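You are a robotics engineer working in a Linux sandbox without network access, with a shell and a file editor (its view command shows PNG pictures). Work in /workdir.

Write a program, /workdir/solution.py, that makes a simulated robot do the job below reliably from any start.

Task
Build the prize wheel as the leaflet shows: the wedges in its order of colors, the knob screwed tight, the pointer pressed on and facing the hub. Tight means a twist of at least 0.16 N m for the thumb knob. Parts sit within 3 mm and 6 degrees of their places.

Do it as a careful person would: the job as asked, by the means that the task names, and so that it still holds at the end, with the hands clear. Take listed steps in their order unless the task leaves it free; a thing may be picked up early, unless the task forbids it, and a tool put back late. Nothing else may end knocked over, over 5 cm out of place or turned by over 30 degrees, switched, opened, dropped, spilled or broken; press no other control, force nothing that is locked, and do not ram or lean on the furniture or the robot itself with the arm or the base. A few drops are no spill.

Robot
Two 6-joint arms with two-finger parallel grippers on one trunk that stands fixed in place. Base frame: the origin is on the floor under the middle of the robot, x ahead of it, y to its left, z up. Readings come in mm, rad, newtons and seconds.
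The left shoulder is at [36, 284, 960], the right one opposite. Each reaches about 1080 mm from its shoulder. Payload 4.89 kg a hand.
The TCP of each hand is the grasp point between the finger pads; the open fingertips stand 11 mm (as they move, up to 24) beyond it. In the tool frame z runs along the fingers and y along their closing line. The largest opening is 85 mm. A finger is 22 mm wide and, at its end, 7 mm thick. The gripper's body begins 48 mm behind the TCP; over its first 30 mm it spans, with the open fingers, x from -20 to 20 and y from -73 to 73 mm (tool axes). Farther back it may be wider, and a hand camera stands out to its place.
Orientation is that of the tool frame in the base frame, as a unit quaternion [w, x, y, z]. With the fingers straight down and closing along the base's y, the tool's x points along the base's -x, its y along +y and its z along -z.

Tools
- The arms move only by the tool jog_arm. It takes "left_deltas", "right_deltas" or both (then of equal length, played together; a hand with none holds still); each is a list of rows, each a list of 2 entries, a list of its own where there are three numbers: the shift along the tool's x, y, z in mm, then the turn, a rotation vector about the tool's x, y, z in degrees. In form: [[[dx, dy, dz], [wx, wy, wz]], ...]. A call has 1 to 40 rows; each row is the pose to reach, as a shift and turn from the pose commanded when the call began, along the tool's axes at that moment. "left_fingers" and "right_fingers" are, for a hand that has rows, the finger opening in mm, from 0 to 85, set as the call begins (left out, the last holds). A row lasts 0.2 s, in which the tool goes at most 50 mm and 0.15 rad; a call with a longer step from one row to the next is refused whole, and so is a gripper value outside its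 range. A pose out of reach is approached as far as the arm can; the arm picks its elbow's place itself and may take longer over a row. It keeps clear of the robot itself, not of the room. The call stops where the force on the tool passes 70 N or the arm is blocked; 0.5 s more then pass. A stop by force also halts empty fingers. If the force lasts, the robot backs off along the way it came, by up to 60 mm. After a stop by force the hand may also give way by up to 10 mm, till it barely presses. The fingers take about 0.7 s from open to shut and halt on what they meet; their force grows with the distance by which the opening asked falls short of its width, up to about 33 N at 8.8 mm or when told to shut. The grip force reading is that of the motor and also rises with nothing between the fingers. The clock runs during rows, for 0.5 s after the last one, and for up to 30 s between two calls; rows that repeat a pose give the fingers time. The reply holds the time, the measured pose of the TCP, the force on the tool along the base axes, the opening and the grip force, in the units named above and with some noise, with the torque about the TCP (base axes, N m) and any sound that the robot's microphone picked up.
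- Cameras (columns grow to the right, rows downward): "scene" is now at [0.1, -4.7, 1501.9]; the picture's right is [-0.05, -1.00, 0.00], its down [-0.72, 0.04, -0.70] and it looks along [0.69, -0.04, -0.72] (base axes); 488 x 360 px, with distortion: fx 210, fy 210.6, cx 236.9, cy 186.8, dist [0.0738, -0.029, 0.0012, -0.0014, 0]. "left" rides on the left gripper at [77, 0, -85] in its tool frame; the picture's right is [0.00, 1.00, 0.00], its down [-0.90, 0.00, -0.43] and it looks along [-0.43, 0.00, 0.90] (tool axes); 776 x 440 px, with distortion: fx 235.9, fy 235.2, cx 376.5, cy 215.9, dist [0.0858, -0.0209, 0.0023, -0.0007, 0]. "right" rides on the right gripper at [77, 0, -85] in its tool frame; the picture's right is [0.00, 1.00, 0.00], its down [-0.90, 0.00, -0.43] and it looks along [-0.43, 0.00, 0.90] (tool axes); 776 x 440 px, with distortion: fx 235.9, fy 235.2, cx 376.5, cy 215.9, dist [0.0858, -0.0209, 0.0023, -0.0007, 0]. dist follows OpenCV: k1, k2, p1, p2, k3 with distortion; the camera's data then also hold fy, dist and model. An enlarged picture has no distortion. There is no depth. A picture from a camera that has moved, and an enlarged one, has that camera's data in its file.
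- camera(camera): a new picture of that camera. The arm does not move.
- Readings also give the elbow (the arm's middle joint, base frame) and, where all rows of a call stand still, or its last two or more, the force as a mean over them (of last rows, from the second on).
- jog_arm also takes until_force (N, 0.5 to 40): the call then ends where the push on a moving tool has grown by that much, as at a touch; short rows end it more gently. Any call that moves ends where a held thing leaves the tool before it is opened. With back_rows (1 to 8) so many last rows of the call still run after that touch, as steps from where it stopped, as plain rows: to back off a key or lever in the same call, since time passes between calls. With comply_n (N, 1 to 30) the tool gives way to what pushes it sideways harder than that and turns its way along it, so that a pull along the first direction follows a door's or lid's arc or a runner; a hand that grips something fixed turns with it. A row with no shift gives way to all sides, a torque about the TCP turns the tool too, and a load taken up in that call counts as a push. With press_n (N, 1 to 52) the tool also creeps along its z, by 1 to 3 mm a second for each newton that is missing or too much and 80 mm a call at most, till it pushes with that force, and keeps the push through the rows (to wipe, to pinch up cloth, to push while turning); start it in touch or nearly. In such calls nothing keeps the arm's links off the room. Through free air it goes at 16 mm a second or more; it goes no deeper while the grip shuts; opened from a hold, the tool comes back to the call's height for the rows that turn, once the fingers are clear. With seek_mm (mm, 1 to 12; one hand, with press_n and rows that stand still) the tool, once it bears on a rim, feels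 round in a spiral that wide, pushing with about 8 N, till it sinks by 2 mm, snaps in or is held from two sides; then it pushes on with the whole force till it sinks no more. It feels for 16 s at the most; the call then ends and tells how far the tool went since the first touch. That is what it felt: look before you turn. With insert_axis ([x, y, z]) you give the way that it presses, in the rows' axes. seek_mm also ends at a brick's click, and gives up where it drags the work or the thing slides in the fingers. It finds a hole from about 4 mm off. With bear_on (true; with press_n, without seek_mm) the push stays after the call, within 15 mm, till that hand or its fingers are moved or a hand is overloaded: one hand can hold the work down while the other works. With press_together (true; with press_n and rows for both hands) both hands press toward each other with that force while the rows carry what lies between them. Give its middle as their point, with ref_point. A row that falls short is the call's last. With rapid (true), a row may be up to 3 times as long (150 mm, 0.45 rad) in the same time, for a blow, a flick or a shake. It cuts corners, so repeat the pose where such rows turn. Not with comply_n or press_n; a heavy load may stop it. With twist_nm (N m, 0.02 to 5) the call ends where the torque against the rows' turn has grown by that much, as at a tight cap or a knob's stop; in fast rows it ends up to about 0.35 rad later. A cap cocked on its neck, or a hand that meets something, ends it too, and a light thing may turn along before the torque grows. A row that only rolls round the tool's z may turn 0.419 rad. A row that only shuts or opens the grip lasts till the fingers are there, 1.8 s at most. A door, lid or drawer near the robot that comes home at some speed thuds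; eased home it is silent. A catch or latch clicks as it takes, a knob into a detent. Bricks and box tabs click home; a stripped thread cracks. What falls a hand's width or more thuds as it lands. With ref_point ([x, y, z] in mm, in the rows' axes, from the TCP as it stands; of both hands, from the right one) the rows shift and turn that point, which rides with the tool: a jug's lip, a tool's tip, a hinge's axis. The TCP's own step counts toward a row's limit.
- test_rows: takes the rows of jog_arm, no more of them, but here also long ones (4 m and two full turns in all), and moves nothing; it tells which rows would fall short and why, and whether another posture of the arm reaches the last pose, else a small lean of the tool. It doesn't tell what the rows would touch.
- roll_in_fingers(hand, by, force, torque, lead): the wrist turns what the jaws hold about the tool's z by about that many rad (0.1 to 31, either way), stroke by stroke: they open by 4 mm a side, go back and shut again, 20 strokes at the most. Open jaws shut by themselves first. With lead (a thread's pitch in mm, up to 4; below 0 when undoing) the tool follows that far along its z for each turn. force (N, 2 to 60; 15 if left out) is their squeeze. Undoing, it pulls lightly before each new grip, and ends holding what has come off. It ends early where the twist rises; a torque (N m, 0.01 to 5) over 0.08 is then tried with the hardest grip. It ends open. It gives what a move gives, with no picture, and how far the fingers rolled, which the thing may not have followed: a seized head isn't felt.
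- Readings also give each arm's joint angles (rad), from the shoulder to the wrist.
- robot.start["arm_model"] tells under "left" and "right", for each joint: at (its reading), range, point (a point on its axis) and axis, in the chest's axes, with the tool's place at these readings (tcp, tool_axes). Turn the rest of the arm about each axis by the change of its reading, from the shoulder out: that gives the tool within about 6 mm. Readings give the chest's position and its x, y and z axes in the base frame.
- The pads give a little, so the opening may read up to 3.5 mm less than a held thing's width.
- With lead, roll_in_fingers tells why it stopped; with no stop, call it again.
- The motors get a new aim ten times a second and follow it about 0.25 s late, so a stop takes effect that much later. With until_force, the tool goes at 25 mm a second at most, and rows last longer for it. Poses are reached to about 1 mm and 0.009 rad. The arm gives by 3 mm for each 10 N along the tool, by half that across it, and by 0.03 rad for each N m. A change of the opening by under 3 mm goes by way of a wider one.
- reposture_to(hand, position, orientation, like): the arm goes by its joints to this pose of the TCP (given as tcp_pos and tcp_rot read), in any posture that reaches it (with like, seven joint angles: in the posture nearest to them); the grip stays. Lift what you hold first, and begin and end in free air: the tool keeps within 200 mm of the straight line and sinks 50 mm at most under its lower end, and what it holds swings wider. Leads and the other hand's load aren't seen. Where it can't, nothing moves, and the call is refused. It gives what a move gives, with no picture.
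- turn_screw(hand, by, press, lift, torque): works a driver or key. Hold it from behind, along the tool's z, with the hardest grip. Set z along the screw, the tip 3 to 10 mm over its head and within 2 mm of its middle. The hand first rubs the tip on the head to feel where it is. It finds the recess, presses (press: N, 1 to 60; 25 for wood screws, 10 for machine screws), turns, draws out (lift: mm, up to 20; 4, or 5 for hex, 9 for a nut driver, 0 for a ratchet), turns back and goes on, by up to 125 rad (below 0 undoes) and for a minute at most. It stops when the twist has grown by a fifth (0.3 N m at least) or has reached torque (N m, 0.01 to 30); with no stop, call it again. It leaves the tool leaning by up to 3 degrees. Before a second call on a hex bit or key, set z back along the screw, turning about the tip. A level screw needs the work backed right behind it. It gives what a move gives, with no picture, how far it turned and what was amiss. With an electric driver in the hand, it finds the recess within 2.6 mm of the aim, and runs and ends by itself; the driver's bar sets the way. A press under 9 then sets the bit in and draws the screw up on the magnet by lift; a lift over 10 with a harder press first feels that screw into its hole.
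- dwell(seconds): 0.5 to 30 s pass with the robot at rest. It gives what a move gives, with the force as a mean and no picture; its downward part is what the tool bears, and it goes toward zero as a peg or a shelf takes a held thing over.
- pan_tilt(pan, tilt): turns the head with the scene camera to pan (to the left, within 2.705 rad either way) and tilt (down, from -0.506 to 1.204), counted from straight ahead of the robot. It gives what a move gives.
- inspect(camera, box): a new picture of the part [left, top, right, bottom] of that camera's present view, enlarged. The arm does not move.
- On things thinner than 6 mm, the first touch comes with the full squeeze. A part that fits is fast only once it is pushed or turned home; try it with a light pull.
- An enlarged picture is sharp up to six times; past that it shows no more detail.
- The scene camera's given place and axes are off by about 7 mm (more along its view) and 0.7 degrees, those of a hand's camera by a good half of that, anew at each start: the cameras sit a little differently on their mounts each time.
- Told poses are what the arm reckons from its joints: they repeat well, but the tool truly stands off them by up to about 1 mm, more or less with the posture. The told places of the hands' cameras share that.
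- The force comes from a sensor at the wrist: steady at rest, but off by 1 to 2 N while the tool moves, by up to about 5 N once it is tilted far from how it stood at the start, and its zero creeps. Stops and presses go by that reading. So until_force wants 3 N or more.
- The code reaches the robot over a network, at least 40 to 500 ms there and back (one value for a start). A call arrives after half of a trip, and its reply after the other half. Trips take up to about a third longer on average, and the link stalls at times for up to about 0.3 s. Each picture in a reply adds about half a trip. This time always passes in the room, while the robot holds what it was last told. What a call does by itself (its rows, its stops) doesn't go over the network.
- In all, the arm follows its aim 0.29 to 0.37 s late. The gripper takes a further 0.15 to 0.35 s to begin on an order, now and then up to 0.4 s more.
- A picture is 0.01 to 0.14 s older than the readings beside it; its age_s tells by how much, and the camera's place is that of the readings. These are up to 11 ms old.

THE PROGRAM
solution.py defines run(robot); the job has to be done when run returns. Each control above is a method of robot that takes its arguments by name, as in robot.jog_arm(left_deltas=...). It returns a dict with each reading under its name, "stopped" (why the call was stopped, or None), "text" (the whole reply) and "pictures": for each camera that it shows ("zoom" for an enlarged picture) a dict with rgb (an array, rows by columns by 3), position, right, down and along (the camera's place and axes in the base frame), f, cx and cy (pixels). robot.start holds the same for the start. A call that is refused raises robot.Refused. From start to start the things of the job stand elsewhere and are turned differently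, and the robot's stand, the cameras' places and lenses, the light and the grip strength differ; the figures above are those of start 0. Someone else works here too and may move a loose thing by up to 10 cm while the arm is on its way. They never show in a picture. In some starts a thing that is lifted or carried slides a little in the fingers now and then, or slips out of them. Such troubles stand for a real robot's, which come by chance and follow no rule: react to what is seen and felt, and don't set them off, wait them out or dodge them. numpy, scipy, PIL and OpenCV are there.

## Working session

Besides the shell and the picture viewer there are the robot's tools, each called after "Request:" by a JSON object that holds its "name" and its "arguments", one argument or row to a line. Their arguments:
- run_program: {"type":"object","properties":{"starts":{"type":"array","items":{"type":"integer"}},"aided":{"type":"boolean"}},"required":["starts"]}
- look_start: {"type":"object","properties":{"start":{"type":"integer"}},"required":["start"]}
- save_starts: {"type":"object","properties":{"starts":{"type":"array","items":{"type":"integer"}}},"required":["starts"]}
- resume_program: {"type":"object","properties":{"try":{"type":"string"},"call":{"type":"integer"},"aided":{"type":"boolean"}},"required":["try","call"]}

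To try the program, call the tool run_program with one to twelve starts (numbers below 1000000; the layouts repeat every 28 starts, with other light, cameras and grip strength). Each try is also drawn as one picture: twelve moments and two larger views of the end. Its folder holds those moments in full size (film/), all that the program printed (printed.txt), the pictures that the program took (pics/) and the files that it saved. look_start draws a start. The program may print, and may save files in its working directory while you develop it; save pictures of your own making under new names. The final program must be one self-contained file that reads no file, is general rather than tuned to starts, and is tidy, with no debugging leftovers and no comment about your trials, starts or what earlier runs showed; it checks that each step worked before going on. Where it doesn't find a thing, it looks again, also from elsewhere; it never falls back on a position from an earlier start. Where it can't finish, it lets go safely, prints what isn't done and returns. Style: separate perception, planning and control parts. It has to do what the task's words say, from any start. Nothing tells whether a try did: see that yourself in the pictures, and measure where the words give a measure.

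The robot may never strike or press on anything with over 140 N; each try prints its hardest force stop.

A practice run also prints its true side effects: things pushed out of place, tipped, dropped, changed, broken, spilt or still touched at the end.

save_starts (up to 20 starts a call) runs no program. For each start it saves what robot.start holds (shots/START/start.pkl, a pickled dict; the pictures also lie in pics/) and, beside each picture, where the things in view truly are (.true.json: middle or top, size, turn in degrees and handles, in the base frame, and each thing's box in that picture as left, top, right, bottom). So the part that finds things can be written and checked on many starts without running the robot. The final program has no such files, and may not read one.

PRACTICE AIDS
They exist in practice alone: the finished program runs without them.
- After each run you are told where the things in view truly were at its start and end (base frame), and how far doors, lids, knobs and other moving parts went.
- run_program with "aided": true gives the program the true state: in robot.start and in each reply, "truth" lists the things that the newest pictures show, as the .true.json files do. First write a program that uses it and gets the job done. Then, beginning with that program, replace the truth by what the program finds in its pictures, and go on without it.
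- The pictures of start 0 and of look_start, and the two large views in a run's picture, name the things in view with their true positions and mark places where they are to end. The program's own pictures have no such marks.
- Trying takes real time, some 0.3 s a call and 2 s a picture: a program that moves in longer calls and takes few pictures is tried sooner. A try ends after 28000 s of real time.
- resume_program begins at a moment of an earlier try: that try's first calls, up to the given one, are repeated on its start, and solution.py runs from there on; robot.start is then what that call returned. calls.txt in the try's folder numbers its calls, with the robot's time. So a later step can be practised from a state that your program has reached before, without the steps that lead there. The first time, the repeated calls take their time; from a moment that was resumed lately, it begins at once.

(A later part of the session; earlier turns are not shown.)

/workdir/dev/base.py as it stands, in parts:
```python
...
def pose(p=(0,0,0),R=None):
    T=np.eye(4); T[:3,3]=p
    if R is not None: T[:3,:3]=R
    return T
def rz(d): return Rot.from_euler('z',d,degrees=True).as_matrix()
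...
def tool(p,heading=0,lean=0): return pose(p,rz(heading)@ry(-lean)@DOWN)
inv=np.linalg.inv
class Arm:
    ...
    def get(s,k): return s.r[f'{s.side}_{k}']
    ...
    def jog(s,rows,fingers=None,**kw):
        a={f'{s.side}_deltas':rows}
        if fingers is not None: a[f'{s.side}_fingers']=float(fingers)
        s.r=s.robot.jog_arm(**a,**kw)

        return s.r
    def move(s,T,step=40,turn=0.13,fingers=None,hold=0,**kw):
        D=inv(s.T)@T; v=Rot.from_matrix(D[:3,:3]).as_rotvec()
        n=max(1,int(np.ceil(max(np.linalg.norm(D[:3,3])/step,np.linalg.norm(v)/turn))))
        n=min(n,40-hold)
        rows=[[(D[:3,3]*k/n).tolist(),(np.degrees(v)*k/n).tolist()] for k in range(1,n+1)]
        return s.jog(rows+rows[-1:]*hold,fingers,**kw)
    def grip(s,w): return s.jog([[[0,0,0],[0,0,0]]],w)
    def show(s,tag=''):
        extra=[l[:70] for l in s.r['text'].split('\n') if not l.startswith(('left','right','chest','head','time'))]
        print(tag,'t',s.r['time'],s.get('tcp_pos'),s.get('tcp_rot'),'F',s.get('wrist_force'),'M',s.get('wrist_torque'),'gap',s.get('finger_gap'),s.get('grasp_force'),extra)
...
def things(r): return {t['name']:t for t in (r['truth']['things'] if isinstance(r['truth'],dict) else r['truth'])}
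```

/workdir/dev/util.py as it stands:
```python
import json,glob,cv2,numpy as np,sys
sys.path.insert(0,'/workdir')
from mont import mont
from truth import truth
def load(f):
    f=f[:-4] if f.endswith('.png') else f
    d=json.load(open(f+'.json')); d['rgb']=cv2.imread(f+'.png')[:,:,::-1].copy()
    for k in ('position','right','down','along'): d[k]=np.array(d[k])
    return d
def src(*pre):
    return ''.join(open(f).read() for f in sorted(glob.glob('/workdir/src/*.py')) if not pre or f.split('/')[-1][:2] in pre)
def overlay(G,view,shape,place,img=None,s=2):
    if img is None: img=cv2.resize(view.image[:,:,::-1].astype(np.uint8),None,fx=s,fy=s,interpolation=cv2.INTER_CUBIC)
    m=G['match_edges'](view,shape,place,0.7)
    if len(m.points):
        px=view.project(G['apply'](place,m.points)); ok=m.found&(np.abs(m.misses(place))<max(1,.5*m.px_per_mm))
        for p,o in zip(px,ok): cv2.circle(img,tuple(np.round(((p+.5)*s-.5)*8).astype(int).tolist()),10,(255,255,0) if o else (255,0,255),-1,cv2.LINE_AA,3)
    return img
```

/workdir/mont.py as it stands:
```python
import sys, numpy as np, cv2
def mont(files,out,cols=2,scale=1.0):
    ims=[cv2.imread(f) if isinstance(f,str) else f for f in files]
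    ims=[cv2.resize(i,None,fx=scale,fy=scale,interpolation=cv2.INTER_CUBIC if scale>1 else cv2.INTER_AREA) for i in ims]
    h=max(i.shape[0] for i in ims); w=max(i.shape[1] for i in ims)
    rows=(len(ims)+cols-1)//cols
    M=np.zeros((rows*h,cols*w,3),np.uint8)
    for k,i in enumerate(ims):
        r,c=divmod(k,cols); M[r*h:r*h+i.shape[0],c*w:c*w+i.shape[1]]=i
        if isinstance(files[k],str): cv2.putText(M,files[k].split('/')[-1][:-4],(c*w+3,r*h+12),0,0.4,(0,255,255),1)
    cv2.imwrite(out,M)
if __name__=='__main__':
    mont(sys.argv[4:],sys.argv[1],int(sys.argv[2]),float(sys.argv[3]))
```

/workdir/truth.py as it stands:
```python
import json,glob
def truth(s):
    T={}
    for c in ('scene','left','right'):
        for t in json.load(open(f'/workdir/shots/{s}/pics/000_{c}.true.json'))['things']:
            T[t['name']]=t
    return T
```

Request:
{"name": "run_program", "arguments": {
  "starts": [0,28,14,20,3,18],
  "aided": true
}}

```text
start 0: the program ran to its end; ended at 309 s after 81 calls; force stops 0; side effects: none; picture: runs/008_start0/film.png
truly, at the start (base frame, mm): wheel stand middle [756.0, -58.0, 778.0], turned -87.0 degrees; glide collar middle [572.0, -61.0, 745.0], turned 168.0 degrees; ribbed disc middle [779.0, 229.0, 754.0], turned -91.0 degrees; red wedge middle [733.0, -395.0, 753.0], turned 3.0 degrees; white wedge middle [583.0, -232.0, 753.0], turned -179.0 degrees; blue wedge middle [854.0, -386.0, 753.0], turned 100.0 degrees; yellow wedge middle [612.0, -478.0, 753.0], turned 8.0 degrees; purple wedge middle [722.0, -260.0, 753.0], turned 19.0 degrees; green wedge middle [844.0, -263.0, 753.0], turned 153.0 degrees; black wedge middle [630.0, -386.0, 753.0], turned 1.0 degrees; orange wedge middle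 [840.0, -559.0, 753.0], turned 52.0 degrees; hub cover middle [711.0, 428.0, 749.0], turned 4.0 degrees; thumb knob middle [644.0, 448.0, 753.0], turned -105.0 degrees; arrow pointer middle [583.0, 182.0, 766.0], turned 7.0 degrees
truly, at the end (base frame, mm): wheel stand middle [756.0, -58.0, 778.0], turned -87.0 degrees; ribbed disc middle [755.0, -38.0, 784.0], turned -90.0 degrees; red wedge middle [733.0, -395.0, 753.0], turned 3.0 degrees; white wedge middle [583.0, -232.0, 753.0], turned -179.0 degrees; blue wedge middle [854.0, -386.0, 753.0], turned 100.0 degrees; yellow wedge middle [796.0, -80.0, 789.0], turned -45.0 degrees; purple wedge middle [722.0, -260.0, 753.0], turned 19.0 degrees; green wedge middle [844.0, -263.0, 753.0], turned 153.0 degrees; black wedge middle [630.0, -386.0, 753.0], turned 1.0 degrees; orange wedge middle [840.0, -559.0, 753.0], turned 52.0 degrees; hub cover middle [755.0, -38.0, 794.0], turned 4.0 degrees; thumb knob middle [755.0, -38.0, 818.0], turned -102.0 degrees; arrow pointer middle [761.0, -144.0, 786.0], turned -87.0 degrees; leaflet middle [1071.0, -66.0, 873.0], turned -105.0 degrees
-36.7, 858.9] [-0.001, -0.066, 0.998, 0.001] F [0.3, 0.7, -0.4] M [-0.09, 0.05, 0.01] gap 31.5 32.7 []
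set want 838.3 t 111.2 [755.8, -37.3, 845.8] [0.003, -0.061, 0.998, 0.001] F [-0.3, 0.2, 0.8] M [-0.02, -0.06, -0.01] gap 31.5 32.8 ['stopped in row 5 (left hand): the force on the tool changed by as much']
roll t 179.5 [755.0, -37.9, 842.2] [-0.003, 0.998, 0.065, -0.004] F [-0.5, 0.6, -0.4] M [-0.08, -0.06, 0.02] gap 46.9 0.0 ['fingers rolled: 18.85', 'strokes: 7']
None {'name': 'thumb knob', 'centre': [755.0, -38.0, 821.0], 'size': [32.0, 32.0, 26.0], 'yaw': -105.0, 'tilt': 0, 'foot_top_z': [808.0, 834.0]}
roll t 247.4 [754.6, -37.5, 839.6] [-0.006, 0.998, 0.068, -0.001] F [-0.4, 0.2, -0.3] M [-0.03, -0.04, 0.01] gap 47.2 0.0 ['fingers rolled: 15.708', 'strokes: 6']
None {'name': 'thumb knob', 'centre': [755.0, -38.0, 818.0], 'size': [32.0, 32.0, 26.0], 'yaw': 76.0, 'tilt': 0, 'foot_top_z': [805.0, 831.0]}
roll t 274.6 [755.2, -37.9, 838.9] [-0.006, 0.824, 0.566, 0.004] F [-0.3, 0.5, -0.2] M [-0.06, -0.03, 0.0] gap 47.2 0.1 ['fingers rolled: 2.234', 'strokes: 3', 'stopped: the twist at the wrist rose to the torque asked for']
the twist at the wrist rose to the torque asked for {'name': 'thumb knob', 'centre': [755.0, -38.0, 818.0], 'size': [32.0, 32.0, 26.0], 'yaw': -102.0, 'tilt': 0, 'foot_top_z': [805.0, 831.0]}
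shut t 286.3 [600.7, 185.4, 794.0] [-0.001, -0.065, 0.998, 0.0] F [0.1, 0.5, 0.4] M [-0.06, 0.04, 0.03] gap 24.1 32.7 []
over t 293.2 [763.2, -161.8, 842.0] [-0.005, 0.687, 0.727, 0.002] F [-0.1, 0.2, -0.1] M [-0.05, -0.01, 0.03] gap 24.1 32.6 []
set want 813.9 t 295.7 [762.0, -161.3, 813.9] [0.002, 0.688, 0.726, -0.001] F [1.1, -4.4, -2.3] M [-0.01, 0.01, 0.02] gap 24.1 32.9 ['heard: snap', 'stopped in row 7 (left hand): the force on the tool changed by as much']
press10 t 298.2 [762.0, -161.3, 813.9] [0.002, 0.688, 0.726, -0.001] F [-0.3, -3.8, 9.6] M [0.09, 0.14, -0.02] gap 24.1 32.3 []
press20 t 300.7 [762.0, -161.2, 813.8] [0.003, 0.688, 0.726, -0.001] F [-1.7, -2.5, 20.1] M [0.11, 0.29, 0.0] gap 24.1 32.6 []
press30 t 303.1 [762.0, -161.2, 813.8] [0.004, 0.688, 0.726, -0.001] F [-4.0, -1.0, 30.4] M [0.14, 0.22, 0.02] gap 24.1 33.3 []
{'name': 'arrow pointer', 'centre': [761.0, -144.0, 786.0], 'size': [58.0, 24.0, 52.0], 'yaw': -87.0, 'tilt': 0, 'foot_top_z': [760.0, 812.0]}
pull t 304.7 [762.0, -161.2, 813.8] [0.004, 0.688, 0.726, -0.001] F [-3.7, -0.9, 27.0] M [0.09, 0.21, 0.02] gap 24.1 32.7 []
wall 7740.032227516174 8392.784006357193

start 28: the program ran to its end; ended at 59 s after 48 calls; force stops 0; side effects: none; picture: runs/008_start28/film.png
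truly, at the start (base frame, mm): wheel stand middle [756.0, -58.0, 778.0], turned -87.0 degrees; glide collar middle [572.0, -61.0, 745.0], turned 168.0 degrees; ribbed disc middle [779.0, 229.0, 754.0], turned -91.0 degrees; red wedge middle [733.0, -395.0, 753.0], turned 3.0 degrees; white wedge middle [583.0, -232.0, 753.0], turned -179.0 degrees; blue wedge middle [854.0, -386.0, 753.0], turned 100.0 degrees; yellow wedge middle [612.0, -478.0, 753.0], turned 8.0 degrees; purple wedge middle [722.0, -260.0, 753.0], turned 19.0 degrees; green wedge middle [844.0, -263.0, 753.0], turned 153.0 degrees; black wedge middle [630.0, -386.0, 753.0], turned 1.0 degrees; orange wedge middle [840.0, -559.0, 753.0], turned 52.0 degrees; hub cover middle [711.0, 428.0, 749.0], turned 4.0 degrees; thumb knob middle [644.0, 448.0, 753.0], turned -105.0 degrees; arrow pointer middle [583.0, 182.0, 766.0], turned 7.0 degrees
truly, at the end (base frame, mm): wheel stand middle [756.0, -58.0, 778.0], turned -87.0 degrees; glide collar middle [572.0, -61.0, 745.0], turned 168.0 degrees; ribbed disc middle [779.0, 229.0, 754.0], turned -91.0 degrees; red wedge middle [733.0, -395.0, 753.0], turned 3.0 degrees; white wedge middle [583.0, -232.0, 753.0], turned -179.0 degrees; blue wedge middle [854.0, -386.0, 753.0], turned 100.0 degrees; yellow wedge middle [612.0, -478.0, 753.0], turned 8.0 degrees; purple wedge middle [722.0, -260.0, 753.0], turned 19.0 degrees; green wedge middle [844.0, -263.0, 753.0], turned 153.0 degrees; black wedge middle [630.0, -386.0, 753.0], turned 1.0 degrees; orange wedge middle [840.0, -559.0, 753.0], turned 52.0 degrees; hub cover middle [711.0, 428.0, 749.0], turned 4.0 degrees; thumb knob middle [644.0, 448.0, 753.0], turned -105.0 degrees; arrow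 pointer middle [583.0, 182.0, 766.0], turned 7.0 degrees
w 1: joint 3 at its end (1 is at the shoulder); short by 28.0 mm and 0.0 rad; no clear posture reaches the last pose from here; it does with the tool turned by [0.367, -0.367, 0.0] rad about the base axes)', 'left hand would fall short': 'row 1 (row 1: joint 3 at its end (1 is at the shoulder); short by 28.0 mm and 0.0 rad; no clear posture reaches the last pose from here; it does with the tool turned by [0.367, -0.367, 0.0] rad about the base axes)', 'truth': [{'name': 'wheel stand', 'centre': [756.0, -58.0, 778.0], 'size': [250.0, 210.0, 76.0], 'yaw': -87.0, 'tilt': 0, 'foot_top_z': [740.0, 815.0]}, {'name': 'glide collar', 'centre': [572.0, -61.0, 745.0], 'size': [50.0, 50.0, 10.0], 'yaw': 168.0, 'tilt': 0, 'foot_top_z': [740.0, 750.0]}, {'name': 'ribbed disc', 'centre': [779.0, 229.0, 754.0], 'size': [200.0, 200.0, 28.0], 'yaw': -91.0, 'tilt': 0, 'foot_top_z': [740.0, 768.0]}, {'name': 'red wedge', 'centre': [733.0, -395.0, 753.0], 'size': [72.0, 69.0, 26.0], 'yaw': 3.0, 'tilt': 0, 'foot_top_z': [740.0, 766.0]}, {'name': 'white wedge', 'centre': [583.0, -232.0, 753.0], 'size': [72.0, 69.0, 26.0], 'yaw': -179.0, 'tilt': 0, 'foot_top_z': [740.0, 766.0]}, {'name': 'blue wedge', 'centre': [854.0, -386.0, 753.0], 'size': [72.0, 69.0, 26.0], 'yaw': 100.0, 'tilt': 0, 'foot_top_z': [740.0, 766.0]}, {'name': 'yellow wedge', 'centre': [612.0, -478.0, 753.0], 'size': [72.0, 69.0, 26.0], 'yaw': 8.0, 'tilt': 0, 'foot_top_z': [740.0, 766.0]}, {'name': 'purple wedge', 'centre': [722.0, -260.0, 753.0], 'size': [72.0, 69.0, 26.0], 'yaw': 19.0, 'tilt': 0, 'foot_top_z': [740.0, 766.0]}, {'name': 'green wedge', 'centre': [844.0, -263.0, 753.0], 'size': [72.0, 69.0, 26.0], 'yaw': 153.0, 'tilt': 0, 'foot_top_z': [740.0, 766.0]}, {'name':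 'black wedge', 'centre': [630.0, -386.0, 753.0], 'size': [72.0, 69.0, 26.0], 'yaw': 1.0, 'tilt': 0, 'foot_top_z': [740.0, 766.0]}, {'name': 'orange wedge', 'centre': [840.0, -559.0, 753.0], 'size': [72.0, 69.0, 26.0], 'yaw': 52.0, 'tilt': 0, 'foot_top_z': [740.0, 766.0]}, {'name': 'hub cover', 'centre': [711.0, 428.0, 749.0], 'size': [58.0, 58.0, 18.0], 'yaw': 4.0, 'tilt': 0, 'foot_top_z': [740.0, 758.0]}, {'name': 'thumb knob', 'centre': [644.0, 448.0, 753.0], 'size': [32.0, 32.0, 26.0], 'yaw': -105.0, 'tilt': 0, 'foot_top_z': [740.0, 766.0]}, {'name': 'arrow pointer', 'centre': [583.0, 182.0, 766.0], 'size': [58.0, 24.0, 52.0], 'yaw': 7.0, 'tilt': 0, 'foot_top_z': [740.0, 792.0]}], 'pictures': {}}
wall 7739.844546794891 7805.092100858688

start 14: the program ran to its end; ended at 5 s after 6 calls; force stops 0; side effects: none; picture: runs/008_start14/film.png
truly, at the start (base frame, mm): wheel stand middle [877.0, 51.0, 778.0], turned -85.0 degrees; glide collar middle [698.0, 163.0, 745.0], turned 178.0 degrees; ribbed disc middle [877.0, 330.0, 754.0], turned -81.0 degrees; red wedge middle [902.0, -256.0, 753.0], turned 87.0 degrees; white wedge middle [715.0, -166.0, 753.0], turned 175.0 degrees; blue wedge middle [671.0, 21.0, 753.0], turned 82.0 degrees; yellow wedge middle [968.0, -372.0, 753.0], turned 55.0 degrees; purple wedge middle [808.0, -188.0, 753.0], turned -1.0 degrees; green wedge middle [919.0, -149.0, 753.0], turned -68.0 degrees; black wedge middle [729.0, -295.0, 753.0], turned -166.0 degrees; orange wedge middle [753.0, -411.0, 753.0], turned -10.0 degrees; hub cover middle [884.0, 539.0, 749.0], turned -74.0 degrees; thumb knob middle [692.0, 434.0, 753.0], turned 14.0 degrees; arrow pointer middle [694.0, 497.0, 766.0],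 turned 28.0 degrees
truly, at the end (base frame, mm): wheel stand middle [877.0, 51.0, 778.0], turned -85.0 degrees; glide collar middle [698.0, 163.0, 745.0], turned 178.0 degrees; ribbed disc middle [877.0, 330.0, 754.0], turned -81.0 degrees; red wedge middle [902.0, -256.0, 753.0], turned 87.0 degrees; white wedge middle [715.0, -166.0, 753.0], turned 175.0 degrees; blue wedge middle [671.0, 21.0, 753.0], turned 82.0 degrees; yellow wedge middle [968.0, -372.0, 753.0], turned 55.0 degrees; purple wedge middle [808.0, -188.0, 753.0], turned -1.0 degrees; green wedge middle [919.0, -149.0, 753.0], turned -68.0 degrees; black wedge middle [729.0, -295.0, 753.0], turned -166.0 degrees; orange wedge middle [753.0, -411.0, 753.0], turned -10.0 degrees; hub cover middle [884.0, 539.0, 749.0], turned -74.0 degrees; thumb knob middle [692.0, 434.0, 753.0], turned 14.0 degrees; arrow pointer middle [694.0, 497.0, 766.0], turned 28.0 degrees
None
wall 7739.196693181992 7745.744348049164

start 20: the program ran to its end; ended at 5 s after 6 calls; force stops 0; side effects: none; picture: runs/008_start20/film.png
truly, at the start (base frame, mm): wheel stand middle [878.0, -86.0, 778.0], turned 88.0 degrees; glide collar middle [751.0, 304.0, 745.0], turned -27.0 degrees; ribbed disc middle [985.0, 238.0, 754.0], turned -97.0 degrees; red wedge middle [815.0, -405.0, 753.0], turned 3.0 degrees; white wedge middle [780.0, -303.0, 753.0], turned -82.0 degrees; blue wedge middle [979.0, -454.0, 753.0], turned 109.0 degrees; yellow wedge middle [880.0, -566.0, 753.0], turned 57.0 degrees; purple wedge middle [688.0, -446.0, 753.0], turned -55.0 degrees; green wedge middle [983.0, -349.0, 753.0], turned 170.0 degrees; black wedge middle [705.0, -189.0, 753.0], turned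 16.0 degrees; orange wedge middle [742.0, -614.0, 753.0], turned -65.0 degrees; hub cover middle [728.0, 201.0, 749.0], turned 26.0 degrees; thumb knob middle [668.0, 369.0, 753.0], turned 151.0 degrees; arrow pointer middle [848.0, 400.0, 766.0], turned -91.0 degrees
truly, at the end (base frame, mm): wheel stand middle [878.0, -86.0, 778.0], turned 88.0 degrees; glide collar middle [751.0, 304.0, 745.0], turned -27.0 degrees; ribbed disc middle [985.0, 238.0, 754.0], turned -97.0 degrees; red wedge middle [815.0, -405.0, 753.0], turned 3.0 degrees; white wedge middle [780.0, -303.0, 753.0], turned -82.0 degrees; blue wedge middle [979.0, -454.0, 753.0], turned 109.0 degrees; yellow wedge middle [880.0, -566.0, 753.0], turned 57.0 degrees; purple wedge middle [688.0, -446.0, 753.0], turned -55.0 degrees; green wedge middle [983.0, -349.0, 753.0], turned 170.0 degrees; black wedge middle [705.0, -189.0, 753.0], turned 16.0 degrees; orange wedge middle [742.0, -614.0, 753.0], turned -65.0 degrees; hub cover middle [728.0, 201.0, 749.0], turned 26.0 degrees; thumb knob middle [668.0, 369.0, 753.0], turned 151.0 degrees; arrow pointer middle [848.0, 400.0, 766.0], turned -91.0 degrees
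None
wall 7738.606357097626 7745.992379426956

start 3: the program ran to its end; ended at 6 s after 6 calls; force stops 0; side effects: none; picture: runs/008_start3/film.png
truly, at the start (base frame, mm): wheel stand middle [887.0, -89.0, 778.0], turned -89.0 degrees; glide collar middle [712.0, -48.0, 745.0], turned -92.0 degrees; ribbed disc middle [887.0, 185.0, 754.0], turned -74.0 degrees; red wedge middle [824.0, -384.0, 753.0], turned 10.0 degrees; white wedge middle [698.0, -140.0, 753.0], turned 177.0 degrees; blue wedge middle [1038.0, -443.0, 753.0], turned 157.0 degrees; yellow wedge middle [701.0, -525.0, 753.0], turned -49.0 degrees; purple wedge middle [777.0, -288.0, 753.0], turned -174.0 degrees; green wedge middle [952.0, -292.0, 753.0], turned -161.0 degrees; black wedge middle [712.0, -413.0, 753.0], turned -8.0 degrees; orange wedge middle [848.0, -540.0, 753.0], turned -31.0 degrees; hub cover middle [697.0, 37.0, 749.0], turned 179.0 degrees; thumb knob middle [813.0, 386.0, 753.0], turned 42.0 degrees; arrow pointer middle [695.0, 158.0, 766.0], turned 146.0 degrees
truly, at the end (base frame, mm): wheel stand middle [887.0, -89.0, 778.0], turned -89.0 degrees; glide collar middle [712.0, -48.0, 745.0], turned -92.0 degrees; ribbed disc middle [887.0, 185.0, 754.0], turned -74.0 degrees; red wedge middle [824.0, -384.0, 753.0], turned 10.0 degrees; white wedge middle [698.0, -140.0, 753.0], turned 177.0 degrees; blue wedge middle [1038.0, -443.0, 753.0], turned 157.0 degrees; yellow wedge middle [701.0, -525.0, 753.0], turned -49.0 degrees; purple wedge middle [777.0, -288.0, 753.0], turned -174.0 degrees; green wedge middle [952.0, -292.0, 753.0], turned -161.0 degrees; black wedge middle [712.0, -413.0, 753.0], turned -8.0 degrees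; orange wedge middle [848.0, -540.0, 753.0], turned -31.0 degrees; hub cover middle [697.0, 37.0, 749.0], turned 179.0 degrees; thumb knob middle [813.0, 386.0, 753.0], turned 42.0 degrees; arrow pointer middle [695.0, 158.0, 766.0], turned 146.0 degrees
None
wall 7771.4047701358795 7781.102887868881

start 18: the program ran to its end; ended at 5 s after 6 calls; force stops 0; side effects: none; picture: runs/008_start18/film.png
truly, at the start (base frame, mm): wheel stand middle [867.0, 88.0, 778.0], turned 1.0 degrees; glide collar middle [732.0, 240.0, 745.0], turned -90.0 degrees; ribbed disc middle [895.0, 347.0, 754.0], turned -86.0 degrees; red wedge middle [814.0, -251.0, 753.0], turned -7.0 degrees; white wedge middle [692.0, -197.0, 753.0], turned 50.0 degrees; blue wedge middle [923.0, -299.0, 753.0], turned 101.0 degrees; yellow wedge middle [725.0, -492.0, 753.0], turned 107.0 degrees; purple wedge middle [806.0, -94.0, 753.0], turned -15.0 degrees; green wedge middle [1000.0, -92.0, 753.0], turned 148.0 degrees; black wedge middle [695.0, -320.0, 753.0], turned -177.0 degrees; orange wedge middle [813.0, -370.0, 753.0], turned 169.0 degrees; hub cover middle [735.0, 335.0, 749.0], turned -79.0 degrees; thumb knob middle [691.0, 115.0, 753.0], turned -176.0 degrees; arrow pointer middle [857.0, 517.0, 766.0], turned -24.0 degrees
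truly, at the end (base frame, mm): wheel stand middle [867.0, 88.0, 778.0], turned 1.0 degrees; glide collar middle [732.0, 240.0, 745.0], turned -90.0 degrees; ribbed disc middle [895.0, 347.0, 754.0], turned -86.0 degrees; red wedge middle [814.0, -251.0, 753.0], turned -7.0 degrees; white wedge middle [692.0, -197.0, 753.0], turned 50.0 degrees; blue wedge middle [923.0, -299.0, 753.0], turned 101.0 degrees; yellow wedge middle [725.0, -492.0, 753.0], turned 107.0 degrees; purple wedge middle [806.0, -94.0, 753.0], turned -15.0 degrees; green wedge middle [1000.0, -92.0, 753.0], turned 148.0 degrees; black wedge middle [695.0, -320.0, 753.0], turned -177.0 degrees; orange wedge middle [813.0, -370.0, 753.0], turned 169.0 degrees; hub cover middle [735.0, 335.0, 749.0], turned -79.0 degrees; thumb knob middle [691.0, 115.0, 753.0], turned -176.0 degrees; arrow pointer middle [857.0, 517.0, 766.0], turned -24.0 degrees
None
wall 7772.731627225876 7781.508034229279
```

```bash
cd /workdir; ls -d runs/*; cat runs/*_start28/printed.txt | cut -c1-300; cat $(ls -d runs/*_start0 | tail -1)/printed.txt | cut -c1-260
```

```text
runs/002_start1
runs/003_start0
runs/006_start0
runs/007_start0
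runs/008_start0
runs/008_start14
runs/008_start18
runs/008_start20
runs/008_start28
runs/008_start3
(40, 0, 0) (0, 0, 0) 1 0 {} dt 1.6 err [0.1 0.  0. ] [0. 0. 0.]
(-40, 0, 0) (0, 0, 0) 1 0 {} dt 1.0 err [ 0.  -0.2  0.5] [0.  0.2 0. ]
(40, 0, 0) (0, 0, 0) 1 0 {} dt 1.0 err [ 0.3  0.1 -0.5] [ 0.  -0.1  0. ]
(-40, 0, 0) (0, 0, 0) 1 0 {} dt 0.9 err [ 0.3 -0.4  0.1] [0.  0.2 0. ]
(10, 0, 0) (0, 0, 0) 1 0 {} dt 1.0 err [0.3 0.  0.3] [0. 0. 0.]
(-10, 0, 0) (0, 0, 0) 1 0 {} dt 1.0 err [ 0.  -0.3  0.3] [0.  0.1 0. ]
(10, 0, 0) (0, 0, 0) 1 0 {} dt 0.9 err [0.4 0.  0.3] [0. 0. 0.]
(10, 0, 0) (0, 0, 0) 1 0 {} dt 1.0 err [0.5 0.1 0.6] [0. 0. 0.]
(3, 0, 0) (0, 0, 0) 1 0 {} dt 1.0 err [-0.2  0.1  0.3] [0. 0. 0.]
(-3, 0, 0) (0, 0, 0) 1 0 {} dt 1.0 err [-0.3  0.1  0.3] [0. 0. 0.]
(3, 0, 0) (0, 0, 0) 1 0 {} dt 0.9 err [-0.2  0.   0.2] [0. 0. 0.]
(3, 0, 0) (0, 0, 0) 1 0 {} dt 1.0 err [-0.3 -0.2  0.3] [0. 0. 0.]
(1, 0, 0) (0, 0, 0) 1 0 {} dt 1.0 err [-0.2  0.   0.2] [0. 0. 0.]
(-1, 0, 0) (0, 0, 0) 1 0 {} dt 1.0 err [-0.1  0.1  0.4] [0. 0. 0.]
(1, 0, 0) (0, 0, 0) 1 0 {} dt 0.9 err [-0.2 -0.1  0.4] [0. 0. 0.]
(1, 0, 0) (0, 0, 0) 1 0 {} dt 1.0 err [-0.1 -0.1  0.2] [0. 0. 0.]
(0.3, 0, 0) (0, 0, 0) 1 0 {} dt 1.0 err [-0.4 -0.1  0.2] [0. 0. 0.]
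(0.3, 0, 0) (0, 0, 0) 1 0 {} dt 0.9 err [ 0.1 -0.1  0.1] [0. 0. 0.]
(-0.3, 0, 0) (0, 0, 0) 1 0 {} dt 1.0 err [ 0.4 -0.1  0.1] [0. 0. 0.]
(-0.3, 0, 0) (0, 0, 0) 1 0 {} dt 1.0 err [-0.4 -0.2  0.1] [0. 0. 0.]
(0, 0, 0) (0, 0, 0) 1 0 {} dt 1.0 err [-0.3 -0.2  0.2] [0. 0. 0.]
(0, 0, 0) (0, 0, 0) 1 0 {} dt 0.9 err [-0.3 -0.2  0.1] [0. 0. 0.]
(40, 0, 0) (0, 0, 0) 1 4 {} dt 1.8 err [-0.4  0.2  0.2] [0. 0. 0.]
(-40, 0, 0) (0, 0, 0) 1 4 {} dt 1.8 err [ 0.5 -0.1  0.2] [0. 0. 0.]
(0, 0, 20) (0, 0, 0) 10 0 {} dt 2.7 err [-0.5  0.  -0.1] [0. 0. 0.]
(0, 0, -20) (0, 0, 0) 10 0 {} dt 2.8 err [ 0.  -0.3  0.2] [0. 0. 0.]
(0, 0, 20) (0, 0, 0) 10 0 {} dt 2.8 err [0.2 0.  0.3] [0. 0. 0.]
(0, 0, -20) (0, 0, 0) 10 0 {} dt 2.7 err [ 0.3 -0.1  0. ] [0. 0. 0.]
(0, 0, 20) (0, 0, 0) 1 0 {'until_force': 8} dt 1.6 err [ 0.4 -0.2 -0.2] [0. 0. 0.]
(0, 0, -20) (0, 0, 0) 1 0 {'until_force': 8} dt 1.6 err [-0.2  0.2  0.4] [0. 0. 0.]
(0, 0, 20) (0, 0, 0) 1 0 {'until_force': 8} dt 1.5 err [-0.1 -0.3  0.1] [0. 0. 0.]
(0, 0, -20) (0, 0, 0) 1 0 {'until_force': 8} dt 1.7 err [-0.1  0.  -0.2] [0. 0. 0.]
(0, 0, 0) (0.3, 0, 0) 1 0 {} dt 1.0 err [ 0.   0.1 -0. ] [-0.3  0.   0. ]
(0, 0, 0) (0.3, 0, 0) 1 0 {} dt 1.0 err [-0.1  0.2 -0. ] [-0.1  0.   0. ]
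(0, 0, 0) (-0.3, 0, 0) 1 0 {} dt 0.9 err [ 0.   0.1 -0.1] [0.2 0.  0. ]
(0, 0, 0) (-0.3, 0, 0) 1 0 {} dt 1.0 err [ 0.  -0.1 -0.1] [-0.  0.  0.]
(0, 0, 0) (0, 0, 90) 4 0 {} dt 1.6 err [ 0.   0.1 -0.2] [0.2 0.  0.2]
(0, 0, 0) (0, 0, -90) 4 0 {} dt 1.5 err [-0.1 -0.1 -0.2] [-0.  -0.1  0. ]
(0, 200, 0) (0, 0, 0) 2 0 {'rapid': True} dt 2.1 err [-0.3 -0.8  0.3] [-0.   0.   0.1]
(0, -200, 0) (0, 0, 0) 2 0 {'rapid': True} dt 2.1 err [-0.7  0.8 -0.3] [-0.  -0.1  0.1]
(0, 0, 20) (0, 0, 90) 4 0 {'rapid': True} dt 2.5 err [-0.1  0.2 -0.1] [0.2 0.  0.1]
(0, 0, -20) (0, 0, -90) 4 0 {'rapid': True} dt 1.7 err [-0.1 -0.2 -0.5] [-0.  -0.1  0. ]
900 {'stopped': None, 'text': 'every row is in reach', 'every row is in reach': '', 'truth': [{'name': 'wheel stand', 'centre': [756.0, -58.0, 778.0], 'size': [250.0, 210.0, 76.0], 'yaw': -87.0, 'tilt': 0, 'foot_top_z': [740.0, 815.0]}, {'name': 'glide collar', 'centre': [572.0, -61.0, 745.0], 'size
940 {'stopped': None, 'text': 'every row is in reach', 'every row is in reach': '', 'truth': [{'name': 'wheel stand', 'centre': [756.0, -58.0, 778.0], 'size': [250.0, 210.0, 76.0], 'yaw': -87.0, 'tilt': 0, 'foot_top_z': [740.0, 815.0]}, {'name': 'glide collar', 'centre': [572.0, -61.0, 745.0], 'size
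960 {'stopped': None, 'text': 'every row is in reach', 'every row is in reach': '', 'truth': [{'name': 'wheel stand', 'centre': [756.0, -58.0, 778.0], 'size': [250.0, 210.0, 76.0], 'yaw': -87.0, 'tilt': 0, 'foot_top_z': [740.0, 815.0]}, {'name': 'glide collar', 'centre': [572.0, -61.0, 745.0], 'size
970 {'stopped': None, 'text': 'every row is in reach', 'every row is in reach': '', 'truth': [{'name': 'wheel stand', 'centre': [756.0, -58.0, 778.0], 'size': [250.0, 210.0, 76.0], 'yaw': -87.0, 'tilt': 0, 'foot_top_z': [740.0, 815.0]}, {'name': 'glide collar', 'centre': [572.0, -61.0, 745.0], 'size
980 {'stopped': None, 'text': 'left hand would fall short: row 1 (row 1: joint 3 at its end (1 is at the shoulder); short by 13.0 mm and 0.0 rad; no clear posture reaches the last pose from here; it does with the tool turned by [0.367, -0.367, 0.0] rad about the base axes)', 'left hand would fall sh
990 {'stopped': None, 'text': 'left hand would fall short: row 1 (row 1: joint 3 at its end (1 is at the shoulder); short by 28.0 mm and 0.0 rad; no clear posture reaches the last pose from here; it does with the tool turned by [0.367, -0.367, 0.0] rad about the base axes)', 'left hand would fall sh
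wall 7739.844546794891 7805.092100858688
shut t 7.7 [572.0, -59.8, 762.6] [0.0, 0.004, 1.0, 0.0] F [0.0, 0.3, -0.1] M [-0.05, 0.01, 0.01] gap 48.3 32.5 []
over t 12.2 [755.5, -36.7, 843.7] [0.0, -0.001, 1.0, 0.0] F [-0.2, 0.6, -0.2] M [-0.1, -0.03, 0.01] gap 48.3 32.4 []
set want 782.8 t 15.8 [755.4, -37.1, 782.6] [0.0, -0.001, 1.0, 0.0] F [-0.4, 0.2, 0.9] M [-0.03, -0.05, 0.02] gap 48.3 32.4 ['stopped in row 13 (left hand): the force on the tool changed by as muc']
open t 17.3 [755.4, -37.1, 782.6] [0.0, -0.001, 1.0, 0.0] F [-0.1, 0.2, 0.5] M [-0.04, 0.0, 0.01] gap 62.3 0.1 []
shut t 26.3 [778.4, 230.7, 775.6] [0.001, -0.001, 1.0, 0.001] F [-0.7, 0.4, 0.0] M [-0.23, -0.04, -0.04] gap 39.9 32.9 []
over t 31.2 [756.2, -36.9, 866.1] [-0.002, -0.001, 1.0, 0.002] F [0.0, 0.5, -2.2] M [-0.07, 0.0, 0.01] gap 39.9 32.7 []
set want 805.4 t 33.5 [755.7, -35.7, 840.3] [-0.002, -0.001, 1.0, 0.002] F [-0.2, 0.1, -2.2] M [-0.03, -0.03, 0.03] gap 39.9 32.8 ['stopped in row 8 (left hand): the force on the tool changed by as much']
seek t 39.5 [755.5, -37.4, 805.5] [0.002, -0.001, 1.0, 0.001] F [-0.5, 0.4, -1.8] M [-0.06, -0.02, 0.01] gap 39.9 32.6 ['the left tool went since the first touch: [-0.2, -1.7, -34.5]', 'stopped in row 10 (left hand): it sank and bears again, or is held fro']
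set2 t 40.8 [755.6, -37.4, 805.5] [0.002, -0.001, 1.0, 0.001] F [-0.3, 0.1, -2.0] M [-0.04, -0.05, 0.0] gap 39.9 32.8 ['stopped in row 1 (left hand): the force on the tool changed by as much']
open t 42.2 [755.6, -37.4, 805.7] [0.003, -0.001, 1.0, 0.001] F [-0.1, 0.4, 0.0] M [-0.08, -0.01, 0.01] gap 52.5 0.0 []
{'name': 'ribbed disc', 'centre': [756.0, -38.0, 784.0], 'size': [200.0, 200.0, 28.0], 'yaw': -91.0, 'tilt': 0, 'foot_top_z': [770.0, 798.0]}
shut t 53.9 [635.0, -474.5, 773.9] [0.0, -0.07, 0.998, 0.001] F [-0.6, -0.2, 0.4] M [0.02, -0.1, 0.0] gap 11.9 33.1 []
over t 60.2 [812.9, -97.7, 825.1] [-0.002, 0.391, 0.92, 0.001] F [-0.9, 0.5, 0.4] M [-0.06, -0.14, 0.01] gap 11.9 32.8 []
set want 810.3 t 61.9 [812.0, -97.6, 808.8] [0.001, 0.391, 0.92, 0.002] F [-0.1, 0.1, 3.8] M [0.04, -0.01, -0.04] gap 11.9 33.4 []
open t 63.4 [811.8, -97.8, 807.8] [0.003, 0.391, 0.921, -0.001] F [0.2, 0.0, 2.0] M [0.04, 0.01, 0.0] gap 23.4 0.0 []
{'name': 'ribbed disc', 'centre': [755.0, -38.0, 784.0], 'size': [200.0, 200.0, 28.0], 'yaw': -91.0, 'tilt': 0, 'foot_top_z': [770.0, 798.0]} {'name': 'yellow wedge', 'centre': [796.0, -80.0, 789.0], 'size': [72.0, 69.0, 26.0], 'yaw': -46.0, 'tilt': 0, 'foot_t
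shut t 74.4 [711.1, 429.1, 763.8] [0.002, -0.001, 1.0, -0.001] F [-0.1, 0.5, 0.0] M [-0.08, 0.0, 0.02] gap 57.7 32.6 []
over t 81.2 [755.5, -36.1, 843.2] [0.001, 0.003, 1.0, -0.002] F [-0.2, 0.3, -0.2] M [-0.04, -0.03, 0.01] gap 57.7 33.1 []
set want 808.2 t 83.3 [755.9, -36.5, 821.5] [0.001, 0.002, 1.0, -0.002] F [0.5, 0.6, 1.6] M [-0.08, 0.02, 0.01] gap 57.7 32.3 ['stopped in row 7 (left hand): the force on the tool changed by as much']
seek t 90.0 [755.3, -37.9, 808.1] [0.005, -0.001, 1.0, 0.002] F [-0.4, 1.0, 0.9] M [-0.11, -0.06, 0.01] gap 57.7 32.3 ['the left tool went since the first touch: [-0.6, -1.3, -13.2]', 'stopped in row 10 (left hand): it sank and bears again, or is held fro']
set2 t 91.2 [755.4, -38.0, 808.1] [0.003, -0.001, 1.0, 0.001] F [-0.4, 1.2, 0.7] M [-0.13, -0.05, 0.01] gap 57.7 32.8 ['stopped in row 1 (left hand): the force on the tool changed by as much']
open t 93.6 [755.2, -39.1, 808.0] [0.003, -0.001, 1.0, 0.001] F [0.0, 0.6, -0.1] M [-0.1, -0.01, -0.01] gap 70.7 0.1 []
{'name': 'hub cover', 'centre': [755.0, -38.0, 794.0], 'size': [58.0, 58.0, 18.0], 'yaw': 4.0, 'tilt': 0, 'foot_top_z': [785.0, 803.0]}
shut t 103.4 [644.2, 449.0, 774.2] [0.003, -0.065, 0.998, 0.0] F [0.1, 0.4, 0.2] M [-0.07, 0.03, 0.01] gap 31.5 33.2 []
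over t 109.4 [755.5, -36.7, 858.9] [-0.001, -0.066, 0.998, 0.001] F [0.3, 0.7, -0.4] M [-0.09, 0.05, 0.01] gap 31.5 32.7 []
set want 838.3 t 111.2 [755.8, -37.3, 845.8] [0.003, -0.061, 0.998, 0.001] F [-0.3, 0.2, 0.8] M [-0.02, -0.06, -0.01] gap 31.5 32.8 ['stopped in row 5 (left hand): the force on the tool changed by as much']
roll t 179.5 [755.0, -37.9, 842.2] [-0.003, 0.998, 0.065, -0.004] F [-0.5, 0.6, -0.4] M [-0.08, -0.06, 0.02] gap 46.9 0.0 ['fingers rolled: 18.85', 'strokes: 7']
None {'name': 'thumb knob', 'centre': [755.0, -38.0, 821.0], 'size': [32.0, 32.0, 26.0], 'yaw': -105.0, 'tilt': 0, 'foot_top_z': [808.0, 834.0]}
roll t 247.4 [754.6, -37.5, 839.6] [-0.006, 0.998, 0.068, -0.001] F [-0.4, 0.2, -0.3] M [-0.03, -0.04, 0.01] gap 47.2 0.0 ['fingers rolled: 15.708', 'strokes: 6']
None {'name': 'thumb knob', 'centre': [755.0, -38.0, 818.0], 'size': [32.0, 32.0, 26.0], 'yaw': 76.0, 'tilt': 0, 'foot_top_z': [805.0, 831.0]}
roll t 274.6 [755.2, -37.9, 838.9] [-0.006, 0.824, 0.566, 0.004] F [-0.3, 0.5, -0.2] M [-0.06, -0.03, 0.0] gap 47.2 0.1 ['fingers rolled: 2.234', 'strokes: 3', 'stopped: the twist at the wrist rose to the torque asked for']
the twist at the wrist rose to the torque asked for {'name': 'thumb knob', 'centre': [755.0, -38.0, 818.0], 'size': [32.0, 32.0, 26.0], 'yaw': -102.0, 'tilt': 0, 'foot_top_z': [805.0, 831.0]}
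shut t 286.3 [600.7, 185.4, 794.0] [-0.001, -0.065, 0.998, 0.0] F [0.1, 0.5, 0.4] M [-0.06, 0.04, 0.03] gap 24.1 32.7 []
over t 293.2 [763.2, -161.8, 842.0] [-0.005, 0.687, 0.727, 0.002] F [-0.1, 0.2, -0.1] M [-0.05, -0.01, 0.03] gap 24.1 32.6 []
set want 813.9 t 295.7 [762.0, -161.3, 813.9] [0.002, 0.688, 0.726, -0.001] F [1.1, -4.4, -2.3] M [-0.01, 0.01, 0.02] gap 24.1 32.9 ['heard: snap', 'stopped in row 7 (left hand): the force on the tool changed by as much']
press10 t 298.2 [762.0, -161.3, 813.9] [0.002, 0.688, 0.726, -0.001] F [-0.3, -3.8, 9.6] M [0.09, 0.14, -0.02] gap 24.1 32.3 []
press20 t 300.7 [762.0, -161.2, 813.8] [0.003, 0.688, 0.726, -0.001] F [-1.7, -2.5, 20.1] M [0.11, 0.29, 0.0] gap 24.1 32.6 []
press30 t 303.1 [762.0, -161.2, 813.8] [0.004, 0.688, 0.726, -0.001] F [-4.0, -1.0, 30.4] M [0.14, 0.22, 0.02] gap 24.1 33.3 []
{'name': 'arrow pointer', 'centre': [761.0, -144.0, 786.0], 'size': [58.0, 24.0, 52.0], 'yaw': -87.0, 'tilt': 0, 'foot_top_z': [760.0, 812.0]}
pull t 304.7 [762.0, -161.2, 813.8] [0.004, 0.688, 0.726, -0.001] F [-3.7, -0.9, 27.0] M [0.09, 0.21, 0.02] gap 24.1 32.7 []
wall 7740.032227516174 8392.784006357193
```

```bash
cd /workdir; grep -n roll runs/008_start0/calls.txt; cat > dev/e4.py <<'E'
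def run(robot):
    L=Arm(robot,'left')
    def st(tag):
        T=things(robot.camera(camera='left')); print(tag,{n:(T[n]['centre'],T[n]['yaw'],T[n]['tilt']) for n in ('thumb knob','wheel stand','ribbed disc','yellow wedge') if n in T})
    xy=[755.3,-37.8]
    print(L.get('joint angles'))
    L.jog([[[0,0,0],[0,0,-20.*k]] for k in range(1,9)]); L.move(tool([*xy,839],7.5)); L.show(); st('a')
    for g in (29.5,):
        L.grip(g); L.show('grip')
    L.jog([[[0,0,0],[0,0,20.*k]] for k in range(1,9)],twist_nm=0.08); L.show('fast'); st('b')
    L.grip(40); L.show('open'); L.grip(0); L.show('firm'); st('c')
    for k in range(14):
        L.jog([[[0,0,0],[0,0,4]]]*3); print(k,L.get('wrist_torque'),L.get('finger_gap'),L.r.get('heard'))
    st('d')
    L.grip(45); L.show('open'); st('e'); L.move(pose(L.T[:3,3]+[0,0,50],L.T[:3,:3]))
    def at(a,z): return tool([*(np.array(xy)+(rz(a)@[83,0,0])[:2]),z],a)
    L.move(at(-45,880),fingers=25); L.move(at(-45,811),until_force=5); L.grip(13.5); L.show('peg')
    T0=L.T; rows=[]
    for a in (2,6,12,20,28,36,42,45):
        D=inv(T0)@at(-45+a,811); rows.append([D[:3,3].tolist(),Rot.from_matrix(D[:3,:3]).as_rotvec(degrees=True).tolist()])
    L.jog(rows); L.show('spun'); st('f'); L.grip(25); L.move(at(0,880)); st('g')
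E
cat dev/base.py dev/e4.py > solution.py
python3 mont.py pics/a.png 4 0.95 runs/008_start{14,18,20,3}/pics/*zoom.png
```

```text
59:59 179.5 s roll_in_fingers
61:61 247.4 s roll_in_fingers
63:63 274.6 s roll_in_fingers
```

View /workdir/pics/a.png

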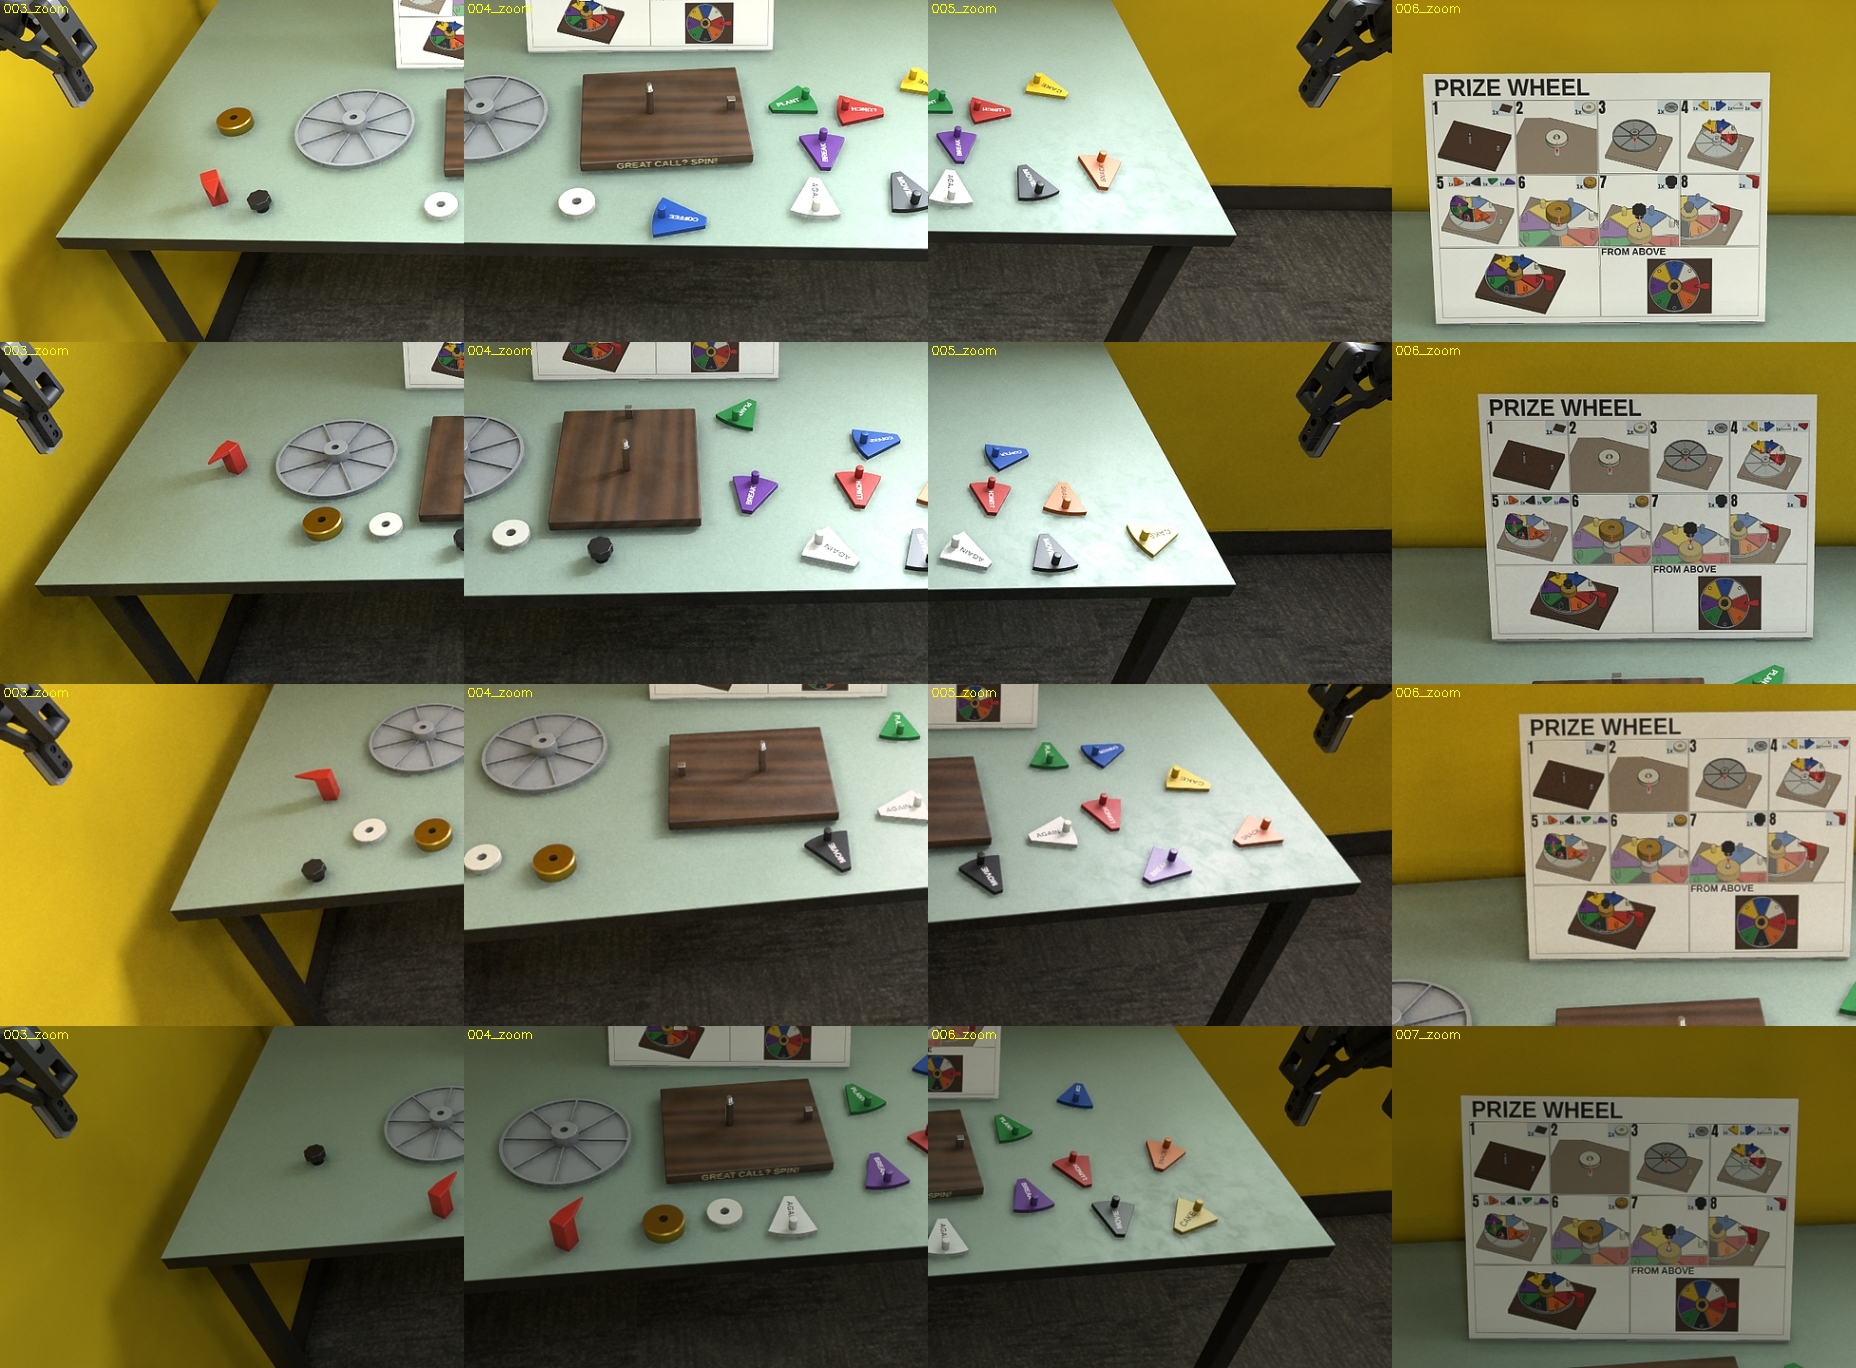

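```bash
cd /workdir/dev; cat > m3.py <<'E'
from util import *
def hit(f,u,v,z):
    p=load('/workdir/runs/'+f); d=p['along']+p['right']*(u/.95-p['cx'])/p['f']+p['down']*(v/.95-p['cy'])/p['f']; return (p['position']+d*(z-p['position'][2])/d[2]).round()
print('14 wall',hit('008_start14/pics/003_zoom',256,256,0),hit('008_start14/pics/003_zoom',222,340,0),'table',hit('008_start14/pics/003_zoom',57,237,740),hit('008_start14/pics/003_zoom',213,0,740),hit('008_start14/pics/005_zoom',1236-928,235,740))
print('20 wall',hit('008_start20/pics/003_zoom',336,912-684,0),hit('008_start20/pics/003_zoom',318,1000-684,0),'table',hit('008_start20/pics/003_zoom',171,911-684,740),hit('008_start20/pics/003_zoom',275,0,740))
print('leaflet foot 14',hit('008_start14/pics/004_zoom',528-464,51,740),hit('008_start14/pics/004_zoom',772-464,49,740))
print('leaflet foot 18',hit('008_start18/pics/004_zoom',533-464,381-342,740),hit('008_start18/pics/004_zoom',778-464,378-342,740))
E
python3 m3.py
```

```text
14 wall [1178.  805.    0.] [915. 806.  -0.] table [629. 707. 740.] [1280.  718.  740.] [ 629. -567.  740.]
20 wall [1209.  646.    0.] [930. 638.   0.] table [644. 563. 740.] [1241.  569.  740.]
leaflet foot 14 [1046.  288.  740.] [1059. -126.  740.]
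leaflet foot 18 [1088.  277.  740.] [1087. -143.  740.]
```

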